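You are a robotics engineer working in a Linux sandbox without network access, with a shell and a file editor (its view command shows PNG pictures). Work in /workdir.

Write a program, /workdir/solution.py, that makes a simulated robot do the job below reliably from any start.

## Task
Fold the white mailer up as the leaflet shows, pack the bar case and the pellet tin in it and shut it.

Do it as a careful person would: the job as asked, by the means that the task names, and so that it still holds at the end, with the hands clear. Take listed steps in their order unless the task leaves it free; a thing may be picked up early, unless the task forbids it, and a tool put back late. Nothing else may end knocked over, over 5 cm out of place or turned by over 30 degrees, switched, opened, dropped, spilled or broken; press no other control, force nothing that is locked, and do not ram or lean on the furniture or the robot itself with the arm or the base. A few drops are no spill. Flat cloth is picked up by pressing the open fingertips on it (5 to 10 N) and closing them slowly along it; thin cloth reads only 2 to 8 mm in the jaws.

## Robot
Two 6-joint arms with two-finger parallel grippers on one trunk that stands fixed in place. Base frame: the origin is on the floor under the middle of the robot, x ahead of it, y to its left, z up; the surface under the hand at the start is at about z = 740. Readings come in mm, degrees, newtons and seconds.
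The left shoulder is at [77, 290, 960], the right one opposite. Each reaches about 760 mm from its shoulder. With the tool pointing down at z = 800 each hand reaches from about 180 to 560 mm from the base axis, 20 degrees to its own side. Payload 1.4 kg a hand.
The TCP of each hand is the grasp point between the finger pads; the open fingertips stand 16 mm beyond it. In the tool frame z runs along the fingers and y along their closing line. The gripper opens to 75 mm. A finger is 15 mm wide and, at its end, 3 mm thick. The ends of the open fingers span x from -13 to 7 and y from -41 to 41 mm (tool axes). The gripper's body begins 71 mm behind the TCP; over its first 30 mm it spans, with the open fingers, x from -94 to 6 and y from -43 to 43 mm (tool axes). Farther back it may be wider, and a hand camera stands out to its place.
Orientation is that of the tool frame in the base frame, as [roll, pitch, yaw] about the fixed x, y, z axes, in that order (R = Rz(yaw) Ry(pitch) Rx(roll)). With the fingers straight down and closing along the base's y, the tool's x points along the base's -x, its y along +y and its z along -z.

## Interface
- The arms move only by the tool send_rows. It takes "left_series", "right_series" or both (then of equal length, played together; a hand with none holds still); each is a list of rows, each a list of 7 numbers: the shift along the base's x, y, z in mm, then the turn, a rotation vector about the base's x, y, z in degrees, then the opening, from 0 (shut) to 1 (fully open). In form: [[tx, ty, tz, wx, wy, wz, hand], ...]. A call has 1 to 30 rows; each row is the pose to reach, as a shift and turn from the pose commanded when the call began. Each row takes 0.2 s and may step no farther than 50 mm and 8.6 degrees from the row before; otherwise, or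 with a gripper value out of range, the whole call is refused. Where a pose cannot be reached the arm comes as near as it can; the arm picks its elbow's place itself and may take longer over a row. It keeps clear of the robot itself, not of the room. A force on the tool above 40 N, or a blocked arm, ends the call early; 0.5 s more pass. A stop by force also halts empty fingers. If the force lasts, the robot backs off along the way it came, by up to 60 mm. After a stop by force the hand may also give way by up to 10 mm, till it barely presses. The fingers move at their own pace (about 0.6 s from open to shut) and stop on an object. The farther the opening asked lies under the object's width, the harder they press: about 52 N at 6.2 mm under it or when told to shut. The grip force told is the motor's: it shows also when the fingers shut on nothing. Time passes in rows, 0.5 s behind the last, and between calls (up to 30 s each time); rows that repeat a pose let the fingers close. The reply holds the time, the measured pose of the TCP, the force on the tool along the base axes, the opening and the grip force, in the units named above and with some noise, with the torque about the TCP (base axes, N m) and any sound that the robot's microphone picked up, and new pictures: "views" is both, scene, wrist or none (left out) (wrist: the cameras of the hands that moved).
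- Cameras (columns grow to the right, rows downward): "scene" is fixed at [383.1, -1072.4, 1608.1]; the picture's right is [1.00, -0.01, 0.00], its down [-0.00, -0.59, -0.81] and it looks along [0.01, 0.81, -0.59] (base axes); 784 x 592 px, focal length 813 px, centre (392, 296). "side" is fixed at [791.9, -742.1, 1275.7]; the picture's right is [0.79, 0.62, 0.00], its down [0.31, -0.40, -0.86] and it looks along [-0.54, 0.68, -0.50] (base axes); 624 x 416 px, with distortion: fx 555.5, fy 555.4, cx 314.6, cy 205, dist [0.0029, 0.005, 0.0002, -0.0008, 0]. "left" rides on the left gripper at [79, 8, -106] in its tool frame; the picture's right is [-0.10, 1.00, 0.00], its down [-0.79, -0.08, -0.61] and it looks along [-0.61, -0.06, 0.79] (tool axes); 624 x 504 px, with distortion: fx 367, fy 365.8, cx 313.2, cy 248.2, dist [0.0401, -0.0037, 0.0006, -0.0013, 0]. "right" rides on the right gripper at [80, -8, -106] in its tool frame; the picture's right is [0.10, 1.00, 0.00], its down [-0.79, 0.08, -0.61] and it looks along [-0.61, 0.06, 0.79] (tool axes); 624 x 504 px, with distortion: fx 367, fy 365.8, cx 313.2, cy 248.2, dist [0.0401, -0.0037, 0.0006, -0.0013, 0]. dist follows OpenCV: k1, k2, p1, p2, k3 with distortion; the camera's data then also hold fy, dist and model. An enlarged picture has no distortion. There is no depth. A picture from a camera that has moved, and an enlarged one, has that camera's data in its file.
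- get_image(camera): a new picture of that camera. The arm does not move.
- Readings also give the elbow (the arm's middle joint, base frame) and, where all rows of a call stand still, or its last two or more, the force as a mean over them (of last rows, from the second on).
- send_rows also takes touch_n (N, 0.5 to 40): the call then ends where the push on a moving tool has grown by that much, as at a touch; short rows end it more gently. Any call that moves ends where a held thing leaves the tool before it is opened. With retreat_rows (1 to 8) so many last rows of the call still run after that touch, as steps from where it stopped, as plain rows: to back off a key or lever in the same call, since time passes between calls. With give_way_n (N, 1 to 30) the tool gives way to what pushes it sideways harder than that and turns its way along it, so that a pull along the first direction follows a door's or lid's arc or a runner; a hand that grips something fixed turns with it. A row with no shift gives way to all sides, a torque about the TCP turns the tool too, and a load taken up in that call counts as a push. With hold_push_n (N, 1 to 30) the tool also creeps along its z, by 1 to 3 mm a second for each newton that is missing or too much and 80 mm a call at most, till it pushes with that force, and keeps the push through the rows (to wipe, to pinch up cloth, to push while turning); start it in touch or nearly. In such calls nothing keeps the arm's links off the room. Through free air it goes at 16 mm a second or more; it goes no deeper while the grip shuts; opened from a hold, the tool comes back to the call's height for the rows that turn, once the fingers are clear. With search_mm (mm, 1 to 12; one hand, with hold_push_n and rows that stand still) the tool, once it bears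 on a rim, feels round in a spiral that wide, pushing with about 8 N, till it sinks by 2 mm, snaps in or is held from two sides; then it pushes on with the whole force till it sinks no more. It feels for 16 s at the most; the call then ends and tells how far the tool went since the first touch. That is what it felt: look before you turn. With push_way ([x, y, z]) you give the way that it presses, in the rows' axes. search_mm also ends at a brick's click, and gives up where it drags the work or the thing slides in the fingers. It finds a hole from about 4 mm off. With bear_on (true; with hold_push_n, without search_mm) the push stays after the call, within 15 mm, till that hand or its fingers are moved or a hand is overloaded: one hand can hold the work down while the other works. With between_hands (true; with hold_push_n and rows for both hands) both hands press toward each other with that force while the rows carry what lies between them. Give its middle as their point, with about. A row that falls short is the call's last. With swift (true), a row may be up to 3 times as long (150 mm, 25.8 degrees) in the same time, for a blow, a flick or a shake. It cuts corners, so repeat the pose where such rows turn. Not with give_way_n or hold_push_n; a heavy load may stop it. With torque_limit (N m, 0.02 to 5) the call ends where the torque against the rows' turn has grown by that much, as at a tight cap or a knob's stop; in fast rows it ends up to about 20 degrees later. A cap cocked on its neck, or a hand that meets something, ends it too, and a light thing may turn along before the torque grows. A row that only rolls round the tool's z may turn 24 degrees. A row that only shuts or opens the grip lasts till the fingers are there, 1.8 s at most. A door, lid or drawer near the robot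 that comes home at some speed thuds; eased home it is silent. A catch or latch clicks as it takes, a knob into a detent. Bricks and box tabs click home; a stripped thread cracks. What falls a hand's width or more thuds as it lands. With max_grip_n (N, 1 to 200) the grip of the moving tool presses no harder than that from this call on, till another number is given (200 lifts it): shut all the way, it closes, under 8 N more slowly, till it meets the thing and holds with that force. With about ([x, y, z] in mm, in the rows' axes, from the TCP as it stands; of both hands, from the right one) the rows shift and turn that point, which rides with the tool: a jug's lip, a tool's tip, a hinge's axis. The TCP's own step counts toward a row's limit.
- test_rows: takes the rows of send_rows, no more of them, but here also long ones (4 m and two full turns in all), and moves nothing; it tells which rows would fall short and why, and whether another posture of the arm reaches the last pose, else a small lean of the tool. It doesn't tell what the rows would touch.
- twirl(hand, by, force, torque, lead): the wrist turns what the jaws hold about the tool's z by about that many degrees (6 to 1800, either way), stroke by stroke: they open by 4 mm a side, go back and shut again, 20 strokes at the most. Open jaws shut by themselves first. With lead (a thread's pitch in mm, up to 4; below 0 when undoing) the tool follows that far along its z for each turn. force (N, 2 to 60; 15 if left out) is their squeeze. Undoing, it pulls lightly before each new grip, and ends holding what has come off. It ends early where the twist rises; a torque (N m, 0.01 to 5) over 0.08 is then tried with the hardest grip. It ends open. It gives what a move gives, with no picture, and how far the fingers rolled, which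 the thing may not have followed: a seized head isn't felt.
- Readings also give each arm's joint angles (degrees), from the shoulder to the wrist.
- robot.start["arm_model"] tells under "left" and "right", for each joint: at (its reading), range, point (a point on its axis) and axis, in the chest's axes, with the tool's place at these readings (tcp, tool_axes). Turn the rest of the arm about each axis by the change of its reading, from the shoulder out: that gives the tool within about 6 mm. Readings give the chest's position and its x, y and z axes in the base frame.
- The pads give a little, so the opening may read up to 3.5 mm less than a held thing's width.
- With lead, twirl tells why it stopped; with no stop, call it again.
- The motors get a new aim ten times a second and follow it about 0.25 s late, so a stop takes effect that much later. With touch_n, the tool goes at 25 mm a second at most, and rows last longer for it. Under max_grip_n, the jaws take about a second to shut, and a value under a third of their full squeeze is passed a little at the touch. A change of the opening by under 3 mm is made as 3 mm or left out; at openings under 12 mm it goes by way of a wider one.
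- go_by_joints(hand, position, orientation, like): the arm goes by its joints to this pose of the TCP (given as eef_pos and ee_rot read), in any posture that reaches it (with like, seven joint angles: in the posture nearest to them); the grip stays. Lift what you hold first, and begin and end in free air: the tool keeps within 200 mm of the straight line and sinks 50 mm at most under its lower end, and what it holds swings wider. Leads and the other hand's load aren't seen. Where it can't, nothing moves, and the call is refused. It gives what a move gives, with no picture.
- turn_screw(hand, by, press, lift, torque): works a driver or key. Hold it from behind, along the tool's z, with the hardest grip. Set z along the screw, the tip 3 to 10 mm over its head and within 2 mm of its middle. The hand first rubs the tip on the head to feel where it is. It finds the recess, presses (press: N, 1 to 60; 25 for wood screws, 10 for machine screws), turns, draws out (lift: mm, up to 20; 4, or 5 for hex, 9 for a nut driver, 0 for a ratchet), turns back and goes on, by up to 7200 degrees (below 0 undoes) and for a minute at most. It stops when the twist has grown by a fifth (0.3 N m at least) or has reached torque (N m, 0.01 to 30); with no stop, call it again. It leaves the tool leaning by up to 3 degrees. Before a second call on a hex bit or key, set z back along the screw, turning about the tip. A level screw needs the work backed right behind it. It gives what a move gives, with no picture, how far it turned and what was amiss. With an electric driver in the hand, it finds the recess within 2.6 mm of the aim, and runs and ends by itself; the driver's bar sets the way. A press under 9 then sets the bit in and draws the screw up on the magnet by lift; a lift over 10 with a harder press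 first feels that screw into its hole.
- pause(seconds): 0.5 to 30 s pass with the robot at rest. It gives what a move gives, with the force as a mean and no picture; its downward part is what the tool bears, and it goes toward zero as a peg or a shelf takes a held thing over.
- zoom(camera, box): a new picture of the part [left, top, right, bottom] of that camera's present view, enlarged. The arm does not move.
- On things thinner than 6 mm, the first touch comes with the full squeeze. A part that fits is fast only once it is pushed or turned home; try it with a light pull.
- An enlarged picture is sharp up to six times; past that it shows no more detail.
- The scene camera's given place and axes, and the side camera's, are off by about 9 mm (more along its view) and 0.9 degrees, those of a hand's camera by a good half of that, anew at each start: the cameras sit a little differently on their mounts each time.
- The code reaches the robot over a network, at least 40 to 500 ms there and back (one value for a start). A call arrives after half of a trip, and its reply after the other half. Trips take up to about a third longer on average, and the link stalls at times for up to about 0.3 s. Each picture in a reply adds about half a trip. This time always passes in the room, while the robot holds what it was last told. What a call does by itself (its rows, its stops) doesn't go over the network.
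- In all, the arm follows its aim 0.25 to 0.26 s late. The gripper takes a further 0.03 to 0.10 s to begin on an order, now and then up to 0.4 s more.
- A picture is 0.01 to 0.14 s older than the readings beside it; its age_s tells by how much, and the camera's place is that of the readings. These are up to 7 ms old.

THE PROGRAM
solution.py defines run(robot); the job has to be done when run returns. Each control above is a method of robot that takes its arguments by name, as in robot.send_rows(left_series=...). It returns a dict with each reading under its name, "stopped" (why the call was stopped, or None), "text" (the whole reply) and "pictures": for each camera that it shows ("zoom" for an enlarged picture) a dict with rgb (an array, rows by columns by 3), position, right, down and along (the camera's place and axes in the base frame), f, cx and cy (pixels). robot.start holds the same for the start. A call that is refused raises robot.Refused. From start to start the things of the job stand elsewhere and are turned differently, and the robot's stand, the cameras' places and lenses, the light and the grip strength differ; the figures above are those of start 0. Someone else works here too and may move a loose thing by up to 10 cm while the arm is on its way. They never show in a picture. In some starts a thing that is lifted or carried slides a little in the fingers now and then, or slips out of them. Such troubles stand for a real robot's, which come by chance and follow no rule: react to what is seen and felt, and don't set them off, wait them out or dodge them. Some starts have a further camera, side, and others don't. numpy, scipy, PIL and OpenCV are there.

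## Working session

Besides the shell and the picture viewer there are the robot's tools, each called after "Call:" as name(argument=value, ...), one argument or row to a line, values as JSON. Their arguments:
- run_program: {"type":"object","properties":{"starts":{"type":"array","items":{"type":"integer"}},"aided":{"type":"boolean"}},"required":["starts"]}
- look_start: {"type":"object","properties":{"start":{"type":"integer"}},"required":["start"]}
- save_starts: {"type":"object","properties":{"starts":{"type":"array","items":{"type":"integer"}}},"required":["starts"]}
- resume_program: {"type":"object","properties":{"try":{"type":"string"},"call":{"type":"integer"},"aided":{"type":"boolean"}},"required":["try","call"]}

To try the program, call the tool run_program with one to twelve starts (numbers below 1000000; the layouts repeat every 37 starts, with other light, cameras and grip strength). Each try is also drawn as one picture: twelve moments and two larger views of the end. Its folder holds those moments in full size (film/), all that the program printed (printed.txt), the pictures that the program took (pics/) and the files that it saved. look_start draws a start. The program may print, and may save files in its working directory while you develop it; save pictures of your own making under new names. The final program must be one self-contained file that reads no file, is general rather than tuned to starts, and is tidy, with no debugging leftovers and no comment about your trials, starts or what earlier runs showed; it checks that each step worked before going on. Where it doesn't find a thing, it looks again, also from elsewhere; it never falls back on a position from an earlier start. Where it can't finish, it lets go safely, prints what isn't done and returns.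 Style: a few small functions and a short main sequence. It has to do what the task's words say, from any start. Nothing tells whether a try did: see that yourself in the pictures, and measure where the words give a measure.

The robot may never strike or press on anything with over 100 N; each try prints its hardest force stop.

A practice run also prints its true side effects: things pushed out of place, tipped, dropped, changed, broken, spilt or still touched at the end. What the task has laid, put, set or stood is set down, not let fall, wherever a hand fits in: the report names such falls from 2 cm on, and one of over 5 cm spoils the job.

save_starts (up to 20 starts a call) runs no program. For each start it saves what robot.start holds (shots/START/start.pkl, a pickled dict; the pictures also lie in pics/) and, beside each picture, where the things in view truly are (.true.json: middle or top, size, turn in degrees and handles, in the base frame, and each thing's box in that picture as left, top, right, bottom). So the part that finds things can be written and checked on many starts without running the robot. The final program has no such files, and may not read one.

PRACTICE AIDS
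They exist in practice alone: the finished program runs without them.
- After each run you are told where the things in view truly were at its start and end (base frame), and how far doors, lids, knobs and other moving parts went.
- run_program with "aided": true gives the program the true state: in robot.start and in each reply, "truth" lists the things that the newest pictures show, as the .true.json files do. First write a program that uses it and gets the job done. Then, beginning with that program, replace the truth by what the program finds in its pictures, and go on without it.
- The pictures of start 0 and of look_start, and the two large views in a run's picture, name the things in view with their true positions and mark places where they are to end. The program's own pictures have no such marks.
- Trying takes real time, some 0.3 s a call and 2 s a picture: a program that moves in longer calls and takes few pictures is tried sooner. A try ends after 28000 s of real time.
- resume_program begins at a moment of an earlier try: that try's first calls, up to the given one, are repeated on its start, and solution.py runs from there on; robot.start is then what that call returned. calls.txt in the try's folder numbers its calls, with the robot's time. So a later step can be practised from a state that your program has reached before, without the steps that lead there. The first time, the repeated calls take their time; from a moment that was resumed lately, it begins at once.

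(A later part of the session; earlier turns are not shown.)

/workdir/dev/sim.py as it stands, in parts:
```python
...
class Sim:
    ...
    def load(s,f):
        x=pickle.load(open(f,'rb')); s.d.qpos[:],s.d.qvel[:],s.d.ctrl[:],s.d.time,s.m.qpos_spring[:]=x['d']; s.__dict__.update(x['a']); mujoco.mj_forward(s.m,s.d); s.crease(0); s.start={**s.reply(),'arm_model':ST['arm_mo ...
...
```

```bash
cd /workdir/runs; for s in 51 17 2 57; do echo "#### $s"; sed -n '/do(rig,16)/,$p' 032_start$s/status.txt | cut -c1-220 | head -26; done
```

```text
#### 51
== 295 do(rig,16)
lid: lid44 TF76 | L -190,79,130 e 0,1,-2 F -1,0,1 | R -2,-42,132 e -2,-0,2 F -0,1,-3 w50
lid: BW91 lid47 TF94 @b0,30,10,0 @p5,-17,10 | L -1,59,41 e -1,1,-1 F 1,-3,-1 | R -1,-41,121 e -1,1,3 F -1,4,-5 w50
lid: at337,19,-85 lid36 TF116 @b-0,30,10,0 @p4,-17,10 | L -1,57,42 e -1,-1,0 F 1,-5,-2 | R 0,-34,108 e 0,5,3 F -2,5,-4 w50
lid: at338,17,-82 BW90 lid43 @b0,30,10,-1 @p3,-18,10 | R 4,-34,100 e 4,2,2 F -1,8,-5 w50
lid: at338,16,-81 lid53 @b-0,30,10,-1 @p2,-17,10 | R 5,-38,82 e 5,3,-1 F -1,7,-4 w50
lid: FW90 lid59 @b-0,31,10,-1 | R 5,-40,73 e 5,4,3 F -0,6,-3 w51
lid: at338,16,-82 BW91 lid78 TF103 @b-1,30,10,0 @p3,-18,10 | L -1,75,42 e -1,2,0 F 1,0,-0 | R 5,2,75 e 5,7,2 F 0,1,-9 w52
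trouble: at337,15,-82 FW89 lid92 TF88 @b0,30,10,1 | L -190,79,133 e 0,1,1 F 0,-1,-0 | R 6,-2,64 e 6,4,1 F -0,1,-4 w50
astray ['BW', 'FW', 'RBE', 'RFE'] 379 413: at346,16,-81 @b1,29,10,1 @p3,-20,10
seen: box 356,8,278 FW90 BW90 lid89 TF93 RFE86 RBE85 RLW103 ROW97 RWT76 RIW85 LFE84 LBE84 LLW100 LOW93 LWT72 LIW85 |
lid: at367,45,-82 @b0,30,10,0 @p2,-19,10 | L -191,78,131 e -1,-0,-1 F -1,-0,-1 | R -21,-27,63 e -21,26,36 F -3,3,-14 w49
trouble:
astray ['BW', 'FW', 'LOW', 'RBE', 'RFE', 'ROW', 'lid'] -78 -14: at366,44,-82 @p1,-18,10
met 258/681:
astray ['BW', 'FW', 'LBE', 'LFE'] 395 395:
seen: box 377,37,276 FW89 BW92 lid88 TF94 RFE85 RBE85 RLW103 ROW100 RWT76 RIW85 LFE84 LBE84 LLW101 LOW95 LWT73 LIW85 | | L -123,-7,256 e 0,2,1 F -1,-0,1
lid: at387,79,-84 @b2,30,10,0 @p3,-18,10 | L -191,81,133 e -1,3,1 F -0,0,0
trouble:
astray ['BW', 'FW', 'LBE', 'LFE', 'LLW', 'LOW', 'RBE', 'RFE', 'RLW', 'ROW', 'TF', 'lid'] -135 125: at384,77,-84 @b1,31,10,0 @p2,-17,10
met 396/677:
astray ['BW', 'FW', 'LBE', 'LFE'] 410 374:
seen: box 397,70,274 FW89 BW92 lid87 TF118 RFE84 RBE86 RLW103 ROW101 RWT76 RIW85 LFE84 LBE84 LLW101 LOW95 LWT73 LIW85 | | L -119,-13,253 e -1,1,-2 F -0,-0,0
lid: at402,105,-85 @p2,-18,10 | L -192,77,134 e -2,-1,2 F 1,1,-0 | R -18,-18,62 e -18,20,35 F -1,2,-8 w50
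trouble:
astray ['BW', 'FW', 'LBE', 'RBE', 'RFE', 'RLW', 'ROW', 'lid'] 134 203: at402,106,-85 @b2,31,10,0 @p3,-17,10
#### 17
== 256 do(rig,16)
lid: lid42 TF80 | L -191,80,132 e -1,2,0 F 0,1,0 | R -1,-44,131 e -1,-2,1 F 1,2,-3 w50
lid: at359,7,-86 BW91 lid45 TF97 @p3,-17,10 | L -0,55,41 e -0,-3,-1 F 1,-1,-0 | R -0,-42,119 e -0,0,2 F -1,3,-4 w50
lid: at360,7,-85 lid37 TF116 @b-4,30,10,0 | L 1,53,43 e 1,-5,1 F 2,-6,-2 | R 1,-35,108 e 1,5,3 F -0,4,-4 w50
lid: at361,5,-83 BW90 lid45 @b-4,31,10,0 @p2,-17,10 | R 4,-35,99 e 4,2,1 F -1,7,-4 w50
lid: at362,4,-81 lid54 @b-3,31,10,0 @p1,-17,10 | R 7,-39,82 e 7,2,-1 F -1,7,-4 w50
lid: lid61 | R 6,-40,70 e 6,4,0 F -0,6,-4 w51
trouble: at359,3,-82 FW89 BW91 lid91 TF88 @b-4,30,10,0 @p2,-17,10 | L 0,72,42 e 0,-1,0 F -0,0,0 | R 6,-3,66 e 6,2,-7 F -1,-0,-1 w50
astray ['BW', 'FW', 'RBE', 'RFE'] 354 365: at360,3,-82
seen: box 358,1,278 FW90 BW90 lid87 TF119 RFE86 RBE98 RLW102 ROW92 RWT76 RIW85 LFE90 LBE87 LLW102 LOW92 LWT77 LIW85 |
lid: at384,30,-81 @b-4,29,10,0 @p1,-18,10 | L -191,79,133 e -1,1,1 F -0,0,-0 | R -20,-14,64 e -20,24,33 F -0,1,-8 w50
trouble:
astray ['BW', 'FW', 'LOW', 'RBE', 'RFE', 'RLW', 'ROW', 'TF', 'lid'] -102 -56:
met 250/766:
astray ['BW', 'FW', 'LFE', 'RBE'] 430 421:
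seen: box 381,28,278 FW89 BW92 lid88 TF117 RFE85 RBE98 RLW102 ROW94 RWT77 RIW85 LFE90 LBE86 LLW102 LOW97 LWT76 LIW85 | | L -125,-8,255 e -0,-0,-0 F 0,0,1
lid: at407,62,-83 @b-3,30,10,0 @p3,-18,10 | L -191,78,131 e -1,0,-1 F -1,1,-0
trouble:
astray ['BW', 'FW', 'LBE', 'LFE', 'LLW', 'LOW', 'RBE', 'RFE', 'RLW', 'ROW', 'TF', 'lid'] -135 -14:
met 306/801:
astray ['BW', 'FW', 'LFE', 'RBE'] 421 426:
seen: box 406,61,276 FW89 BW93 lid87 TF125 RFE84 RBE98 RLW102 ROW97 RWT76 RIW85 LFE90 LBE86 LLW102 LOW100 LWT76 LIW85 | | L -120,-12,256 e -1,0,1 F -0,-1,-1
lid: at428,88,-82 @p2,-19,10 | L -192,79,134 e -2,1,2 F -1,1,-0 | R -19,-15,64 e -19,20,36 F -1,1,-7 w49
trouble:
astray ['BW', 'FW', 'LBE', 'LFE', 'LOW', 'RBE', 'RFE', 'ROW', 'lid'] -178 -20: at428,89,-82 @p3,-19,10
met 301/803:
#### 2
== 255 do(rig,16)
lid: BW91 lid48 TF71 @b1,31,10,0 | L -190,75,127 e 0,-3,-5 F 1,0,-0 | R -2,-42,131 e -2,0,0 F 1,-0,-2 w50
lid: at344,10,-85 lid55 TF81 @b1,30,10,-1 @p3,-18,10 | L 1,58,40 e 1,0,-2 F 0,-3,-1 | R 1,-45,116 e 1,-2,-2 F 0,4,-4 w50
lid: at346,9,-83 lid61 TF96 @b2,30,10,0 @p3,-17,10 | R 4,-42,102 e 4,-3,-3 F -1,6,-4 w50
lid: at348,8,-81 FW91 BW90 lid67 TF94 @b2,30,9,0 @p1,-17,9 | R 7,-41,94 e 7,-5,-4 F -2,7,-5 w50
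lid: at349,7,-79 lid76 TF86 @b2,30,10,-1 @p1,-17,10 | R 10,-45,78 e 10,-4,-6 F -1,7,-3 w50
lid: at350,8,-79 BW91 lid80 TF80 @b2,30,10,0 @p2,-18,10 | L 0,59,39 e 0,1,-3 F 1,-5,-0 | R 9,-48,67 e 9,-3,-2 F -3,8,-8 w50
lid: at348,8,-78 lid86 TF44 @p1,-18,10 | L -0,72,39 e -0,-1,-3 F -0,0,0 | R 11,-7,70 e 11,-2,-3 F -1,1,-9 w50
lid: TF33 @p2,-17,10 | L -192,78,131 e -2,0,-1 F -1,-0,0 | R 11,-7,68 e 11,-1,4 F -3,0,-20 w50
astray ['LOW'] 261 264: lid54 TF41 @p1,-18,10
seen: box 352,5,281 FW90 BW91 lid54 TF40 RFE90 RBE84 RLW102 ROW89 RWT76 RIW85 LFE89 LBE83 LLW102 LOW86 LWT79 LIW86 |
lid: TF46 | L -191,78,128 e -1,-0,-4 F -1,1,-1 | R -0,-72,121 e -0,-1,-2 F -1,0,-0 w50
lid: at349,6,-74 BW90 lid67 TF74 @b3,30,10,0 @p1,-17,10 | L 1,54,39 e 1,-4,-3 F -0,-4,-0 | R 7,-59,91 e 7,-10,-12 F -3,4,-2 w50
lid: at349,4,-73 tilt2 TF93 @b2,32,9,0 @p1,-16,11 | R 9,-49,89 e 9,-7,-9 F -2,6,-2 w50
lid: at352,4,-70 tilt0 lid69 @b4,31,9,0 @p1,-16,10 | R 13,-46,85 e 13,-9,-11 F -2,11,-5 w50
lid: at353,4,-69 lid74 TF88 @b4,31,10,0 @p1,-17,10 | R 14,-48,76 e 14,-7,-7 F -2,7,-4 w50
lid: at354,5,-68 BW91 lid78 TF84 @p1,-18,10 | R 14,-50,65 e 14,-6,-5 F -3,8,-7 w50
lid: at353,5,-68 lid86 TF44 @p2,-17,10 | L 1,72,40 e 1,-1,-2 F 1,2,-0 | R 12,-8,70 e 12,-3,-3 F -1,2,-10 w50
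lid: TF33 @p1,-17,10 | L -189,78,130 e 1,-0,-2 F -0,0,-1 | R 14,-9,68 e 14,-3,4 F -2,2,-22 w50
astray ['LOW'] 261 260: at353,7,-68 lid54 TF41 @b5,30,10,0 @p2,-17,10
seen: box 357,2,291 FW91 BW91 lid54 TF40 RFE90 RBE84 RLW102 ROW89 RWT76 RIW85 LFE89 LBE83 LLW102 LOW86 LWT79 LIW86 |
lid: TF46 | R -1,-73,122 e -1,-2,-2 F -0,0,-0 w50
lid: at353,5,-65 lid66 TF71 @b5,31,10,0 | L -1,53,39 e -1,-5,-3 F -1,-2,0 | R 5,-59,93 e 5,-9,-10 F 0,3,-1 w50
lid: at354,3,-62 tilt2 BW90 lid68 TF93 @b6,31,9,-1 @p1,-17,11 | R 8,-48,90 e 8,-5,-8 F -0,4,-1 w50
lid: at355,2,-61 tilt0 @b5,32,10,0 @p1,-17,10 | R 10,-47,87 e 10,-10,-9 F -2,8,-3 w50
lid: at356,2,-60 lid75 TF87 @b5,31,10,0 | R 12,-49,76 e 12,-9,-7 F -1,8,-5 w50
#### 57
== 277 do(rig,16)
lid: TF77 lid42 | L -190,74,127 e -0,-4,-5 F 1,0,0 | R -3,-43,132 e -3,-1,2 F 1,1,-3 w50
lid: at328,8,-83 TF95 lid45 @b-3,31,10,0 @p4,-18,10 | L 2,58,39 e 2,-0,-3 F -0,-4,-3 | R -2,-41,120 e -2,1,2 F -0,3,-4 w50
lid: at328,7,-82 TF116 lid47 @b-4,30,10,0 @p5,-18,10 | L 2,55,41 e 2,-3,-1 F -0,-5,-2 | R 0,-34,110 e 0,5,5 F 1,6,-4 w51
lid: at329,6,-80 lid53 @b-3,30,10,-1 @p3,-18,10 | R 1,-36,101 e 1,0,3 F 0,8,-5 w51
lid: at330,5,-79 lid65 BW90 @b-3,30,10,0 | R 4,-40,82 e 4,1,-1 F -1,7,-4 w51
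lid: lid72 | R 4,-41,69 e 4,3,-1 F 1,5,-3 w51
lid: at326,3,-78 TF88 lid91 FW89 BW91 @p2,-18,10 | L 0,71,38 e 0,-2,-4 F -0,-1,0 | R 8,-5,65 e 8,-0,-8 F -1,-0,-8 w50
lid: at326,4,-78 @b-2,30,10,0 @p3,-18,10 | L -189,75,128 e 1,-3,-4 F 0,1,1
astray ['FW', 'LOW', 'RFE'] 351 386:
seen: box 339,2,281 FW90 BW91 lid88 TF111 RFE85 RBE85 RLW103 ROW95 RWT75 RIW85 LFE86 LBE86 LLW101 LOW92 LWT75 LIW85 |
== 293 do(rig,17)
```

```bash
cd /workdir/runs; for s in 2 57 64 9; do echo "#### $s"; sed -n '/do(rig,13)/,/do(rig,14)/p' 032_start$s/status.txt | cut -c1-220 | head -8; done; echo; sed -n '/do(rig,1)/,$p' 032_start22/status.txt | cut -c1-200 | head; sed -n '/do(rig,8)/,/do(rig,9)/p' 032_start2/status.txt | cut -c1-220; cat ../dev/lg.py
```

```text
#### 2
== 215 do(rig,13)
gripped: at340,11,-88 lid-14 | L -45,-10,5 e -0,-3,2 F 2,4,-22 | R 36,87,186 e 1,-0,-2 F -1,-0,0 w2
rolled: BW88 lid-41 TF104 | R 35,109,152 e -0,0,6 F -3,1,-3 w2
let go: BW89 RLW0 lid-26 TF52 | R 109,103,153 e -1,-2,-4 F 1,1,-1 w40
astray ['FW', 'LFE', 'LOW'] 316 298: box 342,8,272 FW90 BW90 lid-21 RFE90 RBE84 ROW87 RWT78 RIW86 LFE89 LBE84 LOW85 LWT82 LIW86 | lid-22 @p3,-16,10
seen: box 343,9,272 FW90 BW90 lid-24 TF54 RFE90 RBE84 ROW87 RWT77 RIW85 LFE89 LBE84 LOW85 LWT81 LIW86 |
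== 225 do(rig,14)
#### 57
== 237 do(rig,13)
gripped: at330,7,-86 TF1 lid-15 FW90 BW90 | L -42,-8,6 e 3,-1,3 F 2,2,-25 | R 35,87,186 e -0,-1,-1 F -0,0,-0 w2
rolled: TF103 lid-40 BW88 @b-5,31,11,0 @p4,-16,10 | R 34,107,152 e -1,-2,6 F -1,1,-3 w2
let go: TF52 lid-26 RLW0 BW89 @b-5,31,10,0 @p4,-16,9 | R 110,102,155 e 0,-2,-1 F 1,3,1 w40
astray ['FW', 'LFE'] 293 278: at330,8,-86 lid-24 @b-4,30,10,0 @p5,-17,10
seen: box 342,8,274 FW90 BW90 lid-26 TF54 RFE90 RBE84 ROW89 RWT76 RIW85 LFE85 LBE88 LOW86 LWT77 LIW85 |
== 247 do(rig,14)
#### 64
== 217 do(rig,13)
gripped: at348,15,-84 BW90 lid-14 @b-4,32,10,0 @p1,-16,10 | L -45,-9,4 e -0,-2,1 F 2,2,-19 | R 36,87,187 e 1,0,-1 F -0,-0,-0 w2
rolled: BW88 lid-42 TF105 | R 35,110,152 e -0,1,6 F -2,1,-2 w2
let go: BW89 lid-26 RLW0 TF53 @p2,-16,10 | R 109,101,155 e -1,-3,-2 F 1,0,-0 w40
seen: box 345,5,275 FW89 BW90 lid-27 TF55 RFE91 RBE90 ROW89 RWT71 RIW84 LFE85 LBE89 LOW84 LWT75 LIW85 | lid-24
== 227 do(rig,14)
#### 9
== 236 do(rig,13)
gripped: BW90 lid-14 TF-0 @b0,31,10,0 @p3,-16,10 | L -45,-6,6 e 0,1,3 F -1,-1,-16 | R 35,88,185 e 0,-0,-3 F -0,-0,0 w2
rolled: at350,7,-87 BW88 lid-41 TF103 @b2,31,10,0 @p4,-17,10 | R 34,110,151 e -1,0,5 F -0,1,-2 w2
let go: at350,7,-88 RLW-0 BW89 lid-26 TF53 @b1,31,10,1 @p4,-17,9 | R 109,103,156 e -1,-2,-1 F -0,-1,-0 w40
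astray ['FW', 'LFE'] 318 302: at350,6,-87 lid-22 @b1,31,10,0 @p3,-17,10
seen: box 355,7,272 FW89 BW89 lid-23 TF55 RFE90 RBE83 ROW89 RWT75 RIW85 LFE91 LBE89 LOW86 LWT77 LIW85 |
== 246 do(rig,14)

== 29 do(rig,1)
trouble: | R 112,-225,103 e -6,2,21 F 0,-0,-0
trouble: box 357,-127,298 | | R 115,-224,99 e -3,3,18 F -0,-0,0
trouble: | R 113,-224,103 e -5,3,22 F 1,-1,0
trouble:
== 127 do(rig,8)
under: box 351,6,270 FW75 BW66 lid-21 RFE90 RBE88 LFE90 LBE86 | at343,10,-89 RWT2 ROW3 RIW2 FW87 BW68 | L -40,-65,29 e -9,-9,-4 F 2,-0,-15 w2 | R 217,-12,2 e 5,3,-3 F -4,-1,0
righted: at342,12,-88 tilt2 RWT1 ROW10 RIW1 FW89 BW92 RLW4 lid-10 | R 99,63,109 e -1,-1,-1 F 0,0,-1
under: at342,12,-89 tilt0 RWT2 ROW12 RIW2 FW87 BW86 RLW2 lid-13 | L -42,-65,28 e -11,-9,-4 F -0,1,-13 w2 | R 202,-14,10 e -1,1,-1 F -1,-1,1
up: RWT7 ROW81 RIW6 RBE88 | R 103,-15,107 e -2,-0,0 F -1,1,2
over: RWT99 ROW90 RIW43 RFE90 RBE90 | R 60,-4,37 e -6,1,2 F -0,0,-1 w32
trouble: at343,10,-89 RWT74 RIW106 FW86 RLW1 | L -39,-62,29 e -8,-6,-3 F 3,1,-16 w2 | R 91,-3,23 e -2,2,-0 F 0,-0,-4 w8
astray ['BW', 'FW', 'RFE'] 352 347: RWT79 RIW100 FW87
seen: box 347,8,270 FW87 BW87 lid-16 RFE90 RBE85 ROW87 RWT81 RIW86 LFE89 LBE86 |
== 152 do(rig,9)
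"""lg.py try from to : readings of a try"""
import pickle,sys,numpy as np
L=pickle.load(open(f'/workdir/runs/{sys.argv[1]}/log.pkl','rb'))[0]
for n,k,r,c in L:
    if int(sys.argv[2])<=c<=int(sys.argv[3]) and n=='send_rows':
        print(c,*[f"{h[0]} {np.round(r[h+'_eef_pos'])} w{r[h+'_gripper_width']} g{r[h+'_grip_force']} F{np.round(r[h+'_ft_force'])}" for h in('left','right') if h+'_series' in k],{a:b for a,b in k.items() if 'series' not in a} or '')
```

```bash
cd /workdir/runs; for s in 2 57 64 9 45 17 51; do echo "#### $s"; grep -B3 'do(rig,16)' 032_start$s/status.txt | cut -c1-220 | head -3;  grep -A1 'do(rig,16)' 032_start$s/status.txt | tail -1; done; python3 - <<'E'
import pickle
for s in (2,57,64,9,45,17,51):
    L,st,S=pickle.load(open(f'/workdir/runs/032_start{s}/log.pkl','rb'))
    n=sorted(st)[16]
    v=[x for x in S if x['n']<=n][-1]
    print(s,{k:round(x,1) for k,x in v['truth'].items() if k in('lid','tuck flap','back wall')})
E
```

```text
#### 2
let go: LLW102 lid-17 | L -131,36,152 e 0,-1,-4 F 0,0,0
astray ['FW', 'LFE'] 281 268:
seen: box 344,7,272 FW90 BW89 lid-14 TF50 RFE90 RBE84 RLW102 ROW89 RWT76 RIW85 LFE89 LBE83 LLW102 LOW85 LWT79 LIW86 |
lid: BW91 lid48 TF71 @b1,31,10,0 | L -190,75,127 e 0,-3,-5 F 1,0,-0 | R -2,-42,131 e -2,0,0 F 1,-0,-2 w50
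#### 57
let go: lid-16 LLW102 | L -132,36,151 e -1,-1,-4 F -1,0,0
astray ['LOW'] 322 324: at328,8,-85 @b-5,32,10,0 @p4,-16,10
seen: box 340,7,275 FW90 BW89 lid-13 TF50 RFE90 RBE85 RLW103 ROW89 RWT76 RIW85 LFE85 LBE88 LLW101 LOW83 LWT74 LIW85 |
lid: TF77 lid42 | L -190,74,127 e -0,-4,-5 F 1,0,0 | R -3,-43,132 e -3,-1,2 F 1,1,-3 w50
#### 64
pinched: LLW172 lid-12 | L -53,60,117 e -2,-1,0 F 2,0,-0 w7
let go: LLW102 lid-19 | L -130,38,155 e 1,-0,-0 F 1,1,1
seen: box 346,5,275 FW89 BW88 lid-16 TF51 RFE91 RBE90 RLW103 ROW89 RWT68 RIW84 LFE84 LBE83 LLW101 LOW84 LWT73 LIW85 | at349,16,-83 @b-3,32,10,0 @p2,-16,10
lid: lid42 TF81 | L -190,79,132 e -0,1,-0 F 0,0,-0 | R -1,-43,131 e -1,-1,0 F 1,1,-3 w50
#### 9
pinched: RIW97 BW90 LLW172 | L -50,61,121 e 1,1,3 F 2,1,-1 w7
let go: lid-18 LLW102 | L -129,41,157 e 2,4,2 F -0,1,-0
seen: box 356,6,272 FW89 BW89 lid-16 TF50 RFE90 RBE83 RLW103 ROW89 RWT74 RIW85 LFE85 LBE83 LLW102 LOW84 LWT74 LIW85 | at350,7,-88 @b1,31,10,0
lid: lid42 TF78 | L -188,83,135 e 2,5,3 F 1,1,-0 | R -1,-42,131 e -1,0,1 F 0,1,-4 w50
#### 45
pinched: lid-11 LLW172 | L -56,59,117 e -5,-0,-0 F 3,0,-0 w6
let go: lid-16 LLW102 | L -132,37,155 e -1,-0,-0 F -0,0,0
seen: box 395,8,274 FW90 BW88 lid-13 TF49 RFE89 RBE84 RLW102 ROW89 RWT73 RIW85 LFE90 LBE83 LLW100 LOW84 LWT66 LIW84 | at381,7,-86 @b-3,31,10,0 @p5,-16,10
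lid: at382,7,-86 lid44 TF77 @b-3,30,10,0 @p5,-17,10 | L -192,80,134 e -2,2,2 F 0,1,-1 | R -0,-43,131 e -0,-0,1 F -0,2,-2 w50
#### 17
let go: lid-17 LLW102 @b-5,31,10,0 | L -132,36,155 e -0,-1,0 F 0,1,0
astray ['FW', 'LFE'] 331 318: at359,7,-87 @b-5,30,10,0 @p2,-17,10
seen: box 356,5,272 FW90 BW88 lid-14 TF49 RFE90 RBE84 RLW102 ROW89 RWT74 RIW85 LFE90 LBE89 LLW102 LOW85 LWT76 LIW85 |
lid: lid42 TF80 | L -191,80,132 e -1,2,0 F 0,1,0 | R -1,-44,131 e -1,-2,1 F 1,2,-3 w50
#### 51
pinched: at336,20,-86 LLW172 @b0,30,10,-1 | L -52,59,119 e -1,0,1 F 2,1,-0 w7
let go: LLW102 lid-13 | L -130,38,155 e 1,2,0 F -0,0,1
seen: box 346,13,272 FW89 BW87 lid-9 TF46 RFE89 RBE83 RLW103 ROW89 RWT75 RIW85 LFE84 LBE83 LLW101 LOW84 LWT71 LIW84 |
lid: lid44 TF76 | L -190,79,130 e 0,1,-2 F -1,0,1 | R -2,-42,132 e -2,-0,2 F -0,1,-3 w50
2 {'back wall': 90.2, 'lid': -16.7, 'tuck flap': 48.9}
57 {'tuck flap': 50.8, 'lid': -16.2, 'back wall': 90.6}
64 {'back wall': 90.1, 'lid': -18.8, 'tuck flap': 51.6}
9 {'back wall': 89.7, 'lid': -17.6, 'tuck flap': 49.2}
45 {'back wall': 90.3, 'lid': -15.8, 'tuck flap': 49.1}
17 {'back wall': 90.0, 'lid': -16.6, 'tuck flap': 48.7}
51 {'back wall': 89.8, 'lid': -13.2, 'tuck flap': 47.6}
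```

```bash
cd /workdir/dev; sed -n 1,150p sim.py | cut -c1-230
```

```text
"""local replica (development only)"""
import numpy as np, mujoco, pickle, cv2, os
from scipy.spatial.transform import Rotation as Rot
from scipy.spatial import ConvexHull
from kin import Kin, IDX
A=lambda *a: np.array(a,float)
ST=pickle.load(open('/workdir/shots/24/start.pkl','rb'))
Q0=A(0,0,90,0,90,0)
def S(v,k=1e-3): return ' '.join(f'{x*k:.6g}' for x in np.ravel(v))
def mir(p,s): return [(s*x,y) for x,y in p]
def fl(p,s): return [(x,s*y) for x,y in p]
EAR=[(95,57.5),(141,57.5),(145,61.5),(145,97.5),(120,111.5),(95,113)]
WING=[(87,118.5),(97,120.5),(110,127.5),(122,138.5),(139,162.5),(139,195.5),(87,213.5)]
TUCK=[(82.5,219.5),(82.5,250),(80.6,259.6),(75.2,267.7),(67,273.1),(57.5,275)]
R_=lambda x0,x1,y0,y1:[(x0,y0),(x1,y0),(x1,y1),(x0,y1)]
PAN={'base':(None,None,None,[R_(-98.2,98.2,-54,54)],0),
 'front wall':('base',(0,-54),(-1,0),[[(-95,-54),(-95,-115),(-11,-115),(-7.8,-107.2),(-7.8,-54)],[(95,-54),(95,-115),(11,-115),(7.8,-107.2),(7.8,-54)],[(-7.8,-54),(-7.8,-107.2),(0,-104),(0,-54)],[(7.8,-54),(7.8,-107.2),(0,-104),(0
 'lid':('back wall',(0,115),(1,0),[R_(-87,87,115,219.5)],174),'tuck flap':('lid',(0,219.5),(1,0),[TUCK+mir(TUCK,-1)[::-1]],165)}
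for n,s in(('right',1),('left',-1)):
    ax=(0,-s)
    PAN[n+' front ear']=('front wall',(95*s,-85),ax,[mir(fl(EAR,-1),s)],56); PAN[n+' back ear']=('back wall',(95*s,85),ax,[mir(EAR,s)],56)
    PAN[n+' outer wall']=('base',(98.2*s,0),ax,[mir(R_(98.2,159.3,-55.5,55.5),s)],108)
    PAN[n+' wall top']=(n+' outer wall',(159.3*s,0),ax,[mir(R_(159.3,166.1,-52,52),s)],104)
    PAN[n+' inner wall']=(n+' wall top',(166.1*s,0),ax,[mir([(166.1,-51.5),(225,-48.7),(225,48.7),(166.1,51.5)],s)],103)
    PAN[n+' lid wing']=('lid',(86.8*s,166),ax,[mir(WING,s)],95)
WALLS=('front wall','back wall')
HINGES=[k for k in PAN if k!='base']
def build(box,case,tin,mu,muf,edge):
    meshes=[]
    def mesh(v):
        meshes.append(f'<mesh name="m{len(meshes)}" vertex="{S(v)}"/>'); return f'm{len(meshes)-1}'
    def panel(n):
        par,piv,ax,polys,L=PAN[n]; s=f'<body name="{n}" gravcomp=".95">' if par else f'<body name="{n}" gravcomp=".95" pos="{S([box[0],box[1],741.5])}" euler="0 0 {box[2]}"><freejoint/>'
        if par: s+=f'<joint name="{n}" pos="{S([*piv,0])}" axis="{ax[0]} {ax[1]} 0" range="-120 {143 if n in WALLS else 168 if 'wing' in n else 155}" armature="5e-5" damping="{L*6e-5}" frictionloss="{L*0.8e-4}"/>'
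        for i,p in enumerate(polys): s+=f'<geom class="card" name="{n}{i or ""}" type="mesh" mesh="{mesh([(x,y,z) for x,y in p for z in(-1.5,1.5)])}"/>'
        return s+''.join(panel(k) for k in PAN if PAN[k][0]==n)+'</body>'
    arms='';act='';eq=''
    for h in('left','right'):
        k=Kin(ST['arm_model'][h]); p,R,J,pts,axs=k.fk(Q0,True); T=lambda *v:p+R@A(*v); y=pts[0][1]
        G=lambda t,a,b,r,n,c='.2 .2 .2 1':f'<geom class="arm" name="{h} {n}" type="{t}" fromto="{S(a)} {S(b)}" size="{r/1000}" rgba="{c}"/>'
        B=lambda n,x,y_,z:f'<geom class="arm" name="{h} {n}" type="mesh" mesh="{mesh([T(a,b,c) for a in x for b in y_ for c in z])}"/>'
        geoms=['',G('capsule',pts[1],pts[2],35,'upper','.8 .8 .8 1'),G('capsule',pts[2]+A(50,0,60),pts[3],30,'fore','.8 .8 .8 1'),
          G('cylinder',A(399,y,1320),A(399,y,1378),30,'j5')+G('cylinder',A(325,y-35,1284),A(325,y+35,1284),32,'j4'),G('cylinder',A(372,y,1284),A(425,y,1284),29,'j6'),
          G('cylinder',T(-44,0,-135),T(-44,0,-90),29,'body')+B('rail',(-88,6),(-43,43),(-90,-74))+B('stick',(-20,80),(-4,4),(-122,-114))+B('camera',(76,102),(-20,20),(-128,-102))]
        mass=[(0.2,pts[1]),(1.4,(pts[1]+pts[2])/2),(1.0,(pts[2]+pts[3])/2),(.45,A(385,y,1330)),(.4,A(400,y,1284)),(.6,T(-40,0,-95))]
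        s=''
        for i in range(6):
            s+=f'<body name="{h}{i}" gravcomp="1"><inertial pos="{S(mass[i][1])}" mass="{mass[i][0]}" diaginertia="{S([mass[i][0]*(6e-3 if i in(1,2) else 6e-4)]*3,1)}"/><joint name="{h}{i}" pos="{S(pts[i])}" axis="{S(axs[i],1)}" a
            act+=f'<position name="{h}{i}" joint="{h}{i}" kp="{[80,80,80,12,10,10][i]}"/>'
        s+=f'<site name="{h}" pos="{S(p)}" xyaxes="{S(R[:,0],1)} {S(R[:,1],1)}"/>'
        for f in(1,-1):
            def sl(z,x0,i,o): return [T(x,f*yy,z) for x in(x0,7) for yy in(i,o)]
            parts=[sl(16,-4,0,3)+sl(-10,-28,0,6.5),sl(-10,-28,0,6.5)+sl(-48,-63,1.7,17),sl(-48,-63,1.7,17)+sl(-62,-94,2.5,21)+sl(-74,-94,2.5,21)]
            s+=f'<body name="{h}f{f}" gravcomp="1"><inertial pos="{S(T(-20,f*10,-40))}" mass=".07" diaginertia="1e-4 1e-4 1e-4"/><joint name="{h}f{f}" type="slide" axis="{S(R[:,1]*f,1)}" armature="1" damping="100" range="-0.002 0.
        eq+=f'<joint joint1="{h}f1" joint2="{h}f-1" solref="0.004 1" solimp=".99 .999 .001"/>'
        act+=f'<position name="{h}g" joint="{h}f1" kp="16000" forcerange="-60 60"/>'
        arms+=s+'</body>'*6
    xml=f'''<mujoco><option timestep="0.002" integrator="implicitfast" cone="elliptic" impratio="50"/>
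<default><geom solref="0.006 1" solimp="0.97 0.99 0.001" friction="1 0.005 0.0001"/>
<default class="card"><geom density="3000" priority="1" friction="{mu} 0.001 0.0001" rgba=".95 .95 .95 1" contype="1" conaffinity="7" solimp="0.97 0.99 0.001"/></default>
<default class="arm"><geom contype="2" conaffinity="0" rgba=".25 .25 .25 1"/></default>
<default class="finger"><geom contype="2" conaffinity="0" priority="2" friction="{muf} 0.002 0.0001" rgba=".35 .35 .4 1" solimp="0.99 0.998 0.001"/></default></default>
<asset>{''.join(meshes)}</asset><worldbody>
<geom name="table" type="box" pos="{S([edge+350,0,720])}" size=".35 .8 .02" rgba=".8 .6 .35 1" contype="1" conaffinity="0" friction=".5"/>
<geom name="table2" type="box" pos="{S([edge+350,0,720])}" size=".35 .8 .02" rgba=".8 .6 .35 1" contype="0" conaffinity="2" priority="3" friction="1" solimp="0.99 0.998 0.001" solref="0.004 1"/>
<geom name="platform" type="box" pos="0 0 .86" size=".135 .45 .035" rgba=".1 .1 .1 1" contype="0" conaffinity="0"/>
{panel_xml}{arms}
<body name="bar case" pos="{S([*case[:2],748.5])}" euler="0 0 {case[2]}"><freejoint/><geom name="bar case" type="box" size=".063 .0215 .0085" mass=".1" rgba=".1 .3 .7 1" contype="1" conaffinity="7" friction=".5"/></body>
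<body name="pellet tin" pos="{S([*tin[:2],748.5])}"><freejoint/><geom name="pellet tin" type="cylinder" size=".026 .0085" mass=".05" rgba=".6 .6 .65 1" contype="1" conaffinity="7" friction=".5"/></body>
</worldbody><contact>{''.join(f'<exclude body1="{n} outer wall" body2="{n} inner wall"/>' +f'<exclude body1="base" body2="{n} front ear"/><exclude body1="base" body2="{n} back ear"/>' for n in('left','right'))}</contact><equality>
    return xml
class Refused(Exception): pass
class Sim:
    Refused=Refused; free=()
    def __init__(s,box=(345,-67,-90),case=(400,430,0),tin=(400,-430),mu=.5,muf=.55,edge=150,err=0,seed=0,my=1.25e-3):
        s.m=m=mujoco.MjModel.from_xml_string(build(box,case,tin,mu,muf,edge)); s.d=d=mujoco.MjData(m); rs=np.random.RandomState(seed)
        s.H=('left','right'); s.kin={h:Kin(ST['arm_model'][h]) for h in s.H}
        s.qa={h:[m.joint(f'{h}{i}').qposadr[0] for i in range(6)] for h in s.H}; s.ua={h:[m.actuator(f'{h}{i}').id for i in range(6)] for h in s.H}
        s.off={h:rs.randn(6)*err*A(1,1,1,2.2,2.2,2.2) for h in s.H}; s.mount={h:rs.randn(6)*err*A(3.5,3.5,3.5,.4,.4,.4) for h in s.H}; s.rs=rs; s.shots=[]
        s.hj=[m.joint(n).id for n in HINGES]; s.hq=m.jnt_qposadr[s.hj]; s.My=A(*[PAN[n][4] for n in HINGES])*my; s.tmax=np.zeros(len(HINGES)); s.creep=np.zeros(len(HINGES))
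        s.cmd={}; s.q={}; s.w={}; s.latched={}; s.frames=[]; s.every=None; s.notes=set(); s.fmax=0; s.watch=True
        for h in s.H:
            s.q[h]=np.array(ST[h+'_joint angles'])[IDX]; d.qpos[s.qa[h]]=d.ctrl[s.ua[h]]=np.radians(s.q[h]-Q0); s.w[h]=75.
            for f in(1,-1): d.joint(f'{h}f{f}').qpos=.0375
            d.actuator(h+'g').ctrl=.0375; s.cmd[h]=s.kin[h].fk(s.q[h]-s.off[h])
        s.crease(0); mujoco.mj_forward(m,d); s.faces=None; s.start={**s.reply(),'arm_model':ST['arm_model']}; s.start['pictures']={'scene':s.picture('scene')}
    def picture(s,c):
        N=lambda M:Rot.from_matrix(np.array(M).T).as_matrix()
        if c=='scene': p=tp=A(383,-1072,1608); R=tR=N([[1,-.01,0],[0,-.59,-.81],[.01,.81,-.59]]); f,size=813,(784,592); tp=p+A(8,10,-6)
        else:
            g=1 if c=='left' else -1; mp=A(79.5,8*g,-106); mR=N([[-.1*g,1,0],[-.79,-.08*g,-.61],[-.61,-.06*g,.79]]); f,size=367,(624,504)
            q=np.degrees(s.d.qpos[s.qa[c]])+Q0; a,B=s.kin[c].fk(q-s.off[c]); p,R=a+B@mp,B@mR; a,B=s.kin[c].fk(q); tp,tR=a+B@(mp+mR@s.mount[c][:3]),B@mR@Rot.from_rotvec(np.radians(s.mount[c][3:])).as_matrix()
        im=s.draw(tp,tp+tR[:,2],f,size,-tR[:,1],hide=(c+' camera',c+' stick'),real=True)[...,::-1]; s.shots=s.shots[-7:]+[im]
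        return dict(rgb=np.clip(im+s.rs.randn(*im.shape)*2,0,255).astype(np.uint8),position=list(p),right=list(R[:,0]),down=list(R[:,1]),along=list(R[:,2]),f=f,cx=size[0]/2,cy=size[1]/2)
    def set_hinges(s,**k):
        for n,a in k.items():
            i=HINGES.index(n.replace('_',' ')); s.d.qpos[s.hq[i]]=s.m.qpos_spring[s.hq[i]]=np.radians(a); s.tmax[i]=abs(a)/.55+8
        s.crease(0); mujoco.mj_forward(s.m,s.d)
    def crease(s,dt):
        m,d=s.m,s.d; th=np.degrees(d.qpos[s.hq]); s.tmax=np.maximum(s.tmax,abs(th)); rg=np.interp(s.tmax,(12,18,35,70,180),(12,13.5,24,37,84)); tp=np.degrees(m.qpos_spring[s.hq])
        rev=np.maximum(12,.9*rg); e=th-tp; load=e>.5*rg
        dc=np.where(load,(.12*rg-s.creep)*dt/15,0); s.creep=np.where(load,s.creep+dc,s.creep*np.exp(-dt/2)); tp=tp+dc
        tp=np.clip(tp,th-rg,th+rev); m.qpos_spring[s.hq]=np.radians(tp); m.jnt_stiffness[s.hj]=s.My*np.interp(s.tmax,(14,35),(1.25,.9))/np.radians(rg)
        b=d.body('base'); Rb=b.xmat.reshape(3,3); d.qfrc_applied[:]=0
        for n,sg in(('right',1),('left',-1)):
            w=d.body(n+' inner wall'); P=w.xpos+w.xmat.reshape(3,3)@A(sg*.225,0,0); loc=Rb.T@(P-b.xpos)*1000; gap=A(sg*91.4,0,2.2)-loc
            if abs(gap[0])<2 and abs(gap[2])<4.5: s.latched.setdefault(n,d.time)
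            if n in s.latched:
                for part in('outer wall','wall top','inner wall'):
                    i=HINGES.index(n+' '+part); m.qpos_spring[s.hq[i]]=np.radians(89.7); m.jnt_stiffness[s.hj[i]]=min(6,.3+3*(d.time-s.latched[n]))
    def run(s,T,path=None):
        m,d=s.m,s.d; t0=d.time
        while d.time<t0+T-1e-6:
            for h in s.H:
                if path and h in path:
                    Q=path[h]; u=np.clip((d.time-t0-.17)/.2,0,len(Q)-1); i=min(int(u),len(Q)-2); v=Q[i]+(u-i)*(Q[i+1]-Q[i])
                    d.ctrl[s.ua[h]]=np.radians(v[:6]-Q0); s.w[h]=v[6]
                a=d.actuator(h+'g'); a.ctrl=a.ctrl+np.clip((s.w[h] if s.w[h]>.5 else -3)/2000-a.ctrl,-.0625*.006,.0625*.006)
            n=3
            for _ in range(3//n): mujoco.mj_step(m,d,n); s.crease(.002*n)
            k=int(d.time/.1)
            if k!=getattr(s,'k',0):
                s.k=k
                if s.watch and k%2==0: s.check()
                if s.every and k%int(s.every*10)==0: s.snap()
    def check(s):
        m,d=s.m,s.d
        if not hasattr(s,'pairs'):
            g=lambda h:[i for i in range(m.ngeom) if m.geom(i).name.startswith(h+' ') and m.geom_contype[i]==2]
            s.G={h:g(h) for h in s.H}; s.plat=m.geom('platform').id; s.pairs=True; s.near={}
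        def dist(a,b,key):
            if np.linalg.norm(d.geom_xpos[a]-d.geom_xpos[b])-m.geom_rbound[a]-m.geom_rbound[b]>.03: return
            x=mujoco.mj_geomDistance(m,d,a,b,.04,None)*1000
            if 0!=x<22 and x<s.near.get(key,(99,))[0]: s.near[key]=(round(x),round(d.time,1),m.geom(a).name,m.geom(b).name)
        for a in s.G['left']:
            for b in s.G['right']: dist(a,b,'hands')
        for h in s.H:
            for a in s.G[h][2:]: dist(a,s.plat,h+' platform')
        for c in d.contact:
            a,b=sorted((m.geom(c.geom1).name,m.geom(c.geom2).name),key=lambda n:m.geom(n).contype[0]!=2)
            if m.geom(a).contype[0]==2 and ((f:=a.split()[0] in s.free) or not a.endswith((' 0',' 1'))): s.notes.add('SWING '*f+a.replace('-1','').replace('finger1','finger')+' x '+b)
    def report(s):
        r=[*sorted(s.notes),*getattr(s,'near',{}).items()]; s.notes=set(); s.near={}; return r
    def angles(s): return dict(zip(HINGES,np.degrees(s.d.qpos[s.hq])))
    def truth(s):
        T=[]
        for n,b in(('white mailer','base'),('bar case',)*2,('pellet tin',)*2):
            B=s.d.body(b); R=B.xmat.reshape(3,3); T.append(dict(name=n,centre=list(np.round(B.xpos*1000)),yaw=float(np.round(np.degrees(np.arctan2(R[1,0],R[0,0])))),tilt=float(np.round(np.degrees(np.arccos(min(1,R[2,2])))))))
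        return T+[dict(name='white mailer '+n,now=round(float(a),1)) for n,a in s.angles().items()]
    def reply(s,**k):
```

```bash
cd /workdir/dev; cat rx.py | cut -c1-250; grep -n "def \|stopped" sim.py | sed -n 1,60p | cut -c1-200
```

```text
"""rx.py make | rx.py 'cases' : roll experiments in the replica"""
import sys,time
from sim import *
import sim
from sim import HINGES as SH
exec(''.join(open(f).read() for f in('core.py','model.py','see.py','moves.py','steps.py','job.py','debug.py','x.py')))
exec(open('devrun.py').read().split('class LogRobot')[0])
def creases(rig,w,d=(0,0,0)): return [Crease(rig.box.at(-98.2*w.side+d[0],y+d[1],HALF_CARD+z+d[2]),outward(rig.box,w)) for y,z in((-15,0),(-5,61))]
def put(s,**k):
    for n,(a,rest) in k.items():
        i=SH.index(n.replace('_',' ')); s.d.qpos[s.hq[i]]=np.radians(a); s.m.qpos_spring[s.hq[i]]=np.radians(rest)
if sys.argv[1]=='make':
    s=Sim(edge=230,err=0.05,seed=1); s.load('/tmp/ears.sim'); rig=restore(s,open('/tmp/ears.rig','rb').read()); L,R=rig.arms
    put(s,back_wall=(85.5,82),right_front_ear=(87.5,82),right_back_ear=(87.5,82)); s.run(1)
    raise_side(rig,R,L,creases(rig,R)[0]); s.save('/tmp/up.sim'); open('/tmp/up.rig','wb').write(dump(rig)); sys.exit()
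status=lambda *a:None
EAR0=list(sim.EAR)
for case in eval(sys.argv[1]):
    c=dict(d=(0,0,0),mu=.5,muf=.55,ear=0,bw=85.5,trace=0,latch=0)|case
    for n in sim.PAN:
        if n.endswith('ear'): sim.PAN[n][3][0][:]=[(x*(1 if 'right' in n else -1),(y+c['ear']*(y>90))*(1 if 'back' in n else -1)) for x,y in EAR0]
    s=Sim(edge=230,err=0.05,seed=1,mu=c['mu'],muf=c['muf']); s.load('/tmp/up.sim'); rig=restore(s,open('/tmp/up.rig','rb').read()); L,R=rig.arms
    put(s,back_wall=(c['bw'],c['bw']-3)); T=[]; N=['front wall','back wall','right front ear','right back ear','right outer wall','right wall top','right inner wall']
    s.views=[((-300,-98,75),(0,-80,55))]; s.every=.3; snap=s.snap
    s.snap=lambda tag='':(T.append([s.angles()[n] for n in N]+list(rig.box.axes.T@(s.d.body('base').xpos*1000-rig.box.centre))[:1]),snap() if c['trace'] else 0)
    out='ok'
    try:
        roll_side(rig,R,L,creases(rig,R,c['d'])[1])
        if c['latch']: latch_side(rig,R,creases(rig,R,c['d'])[1]); out+=' latched'*('right' in s.latched); s.snap()
    except Failed as e: out='FAIL'
    T=np.array(T); mid=T[T[:,5]+T[:,6]>min(60,(T[:,5]+T[:,6]).max()-1)]
    if c['trace']: print('\n'.join(' '.join(f'{x:.0f}' for x in t) for t in T[::c['trace']])); s.film(4,n=12)
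    print(case,out,'minROW %.0f maxEars %.0f %.0f'%(mid[:,4].min(),T[:,2].max(),T[:,3].max()),'end',T[-1].round().astype(int),*s.report(),flush=True)
9:def S(v,k=1e-3): return ' '.join(f'{x*k:.6g}' for x in np.ravel(v))
10:def mir(p,s): return [(s*x,y) for x,y in p]
11:def fl(p,s): return [(x,s*y) for x,y in p]
28:def build(box,case,tin,mu,muf,edge):
30:    def mesh(v):
32:    def panel(n):
52:            def sl(z,x0,i,o): return [T(x,f*yy,z) for x in(x0,7) for yy in(i,o)]
75:    def __init__(s,box=(345,-67,-90),case=(400,430,0),tin=(400,-430),mu=.5,muf=.55,edge=150,err=0,seed=0,my=1.25e-3):
87:    def picture(s,c):
95:    def set_hinges(s,**k):
99:    def crease(s,dt):
111:    def run(s,T,path=None):
126:    def check(s):
131:        def dist(a,b,key):
142:    def report(s):
144:    def angles(s): return dict(zip(HINGES,np.degrees(s.d.qpos[s.hq])))
145:    def truth(s):
150:    def reply(s,**k):
151:        r={'stopped':None,'text':'','clock':round(s.d.time,1),'chest position':[0,0,960],'truth':s.truth(),'pictures':{},**k}
159:    def send_rows(s,left_series=None,right_series=None,views=None,**kw):
171:    def pause(s,seconds): s.run(seconds); return s.reply()
172:    def get_image(s,camera): s.run(.1); return dict(truth=s.truth(),pictures={camera:s.picture(camera)})
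173:    def zoom(s,camera,box): return s.get_image(camera)
175:    def draw(s,eye,at,f=520,size=(360,270),up=(0,0,1),hide=(),real=False):
214:    def snap(s,tag=''):
218:    def film(s,cols=4,out='/tmp/f.png',n=16):
221:    def save(s,f):
223:    def load(s,f):
```

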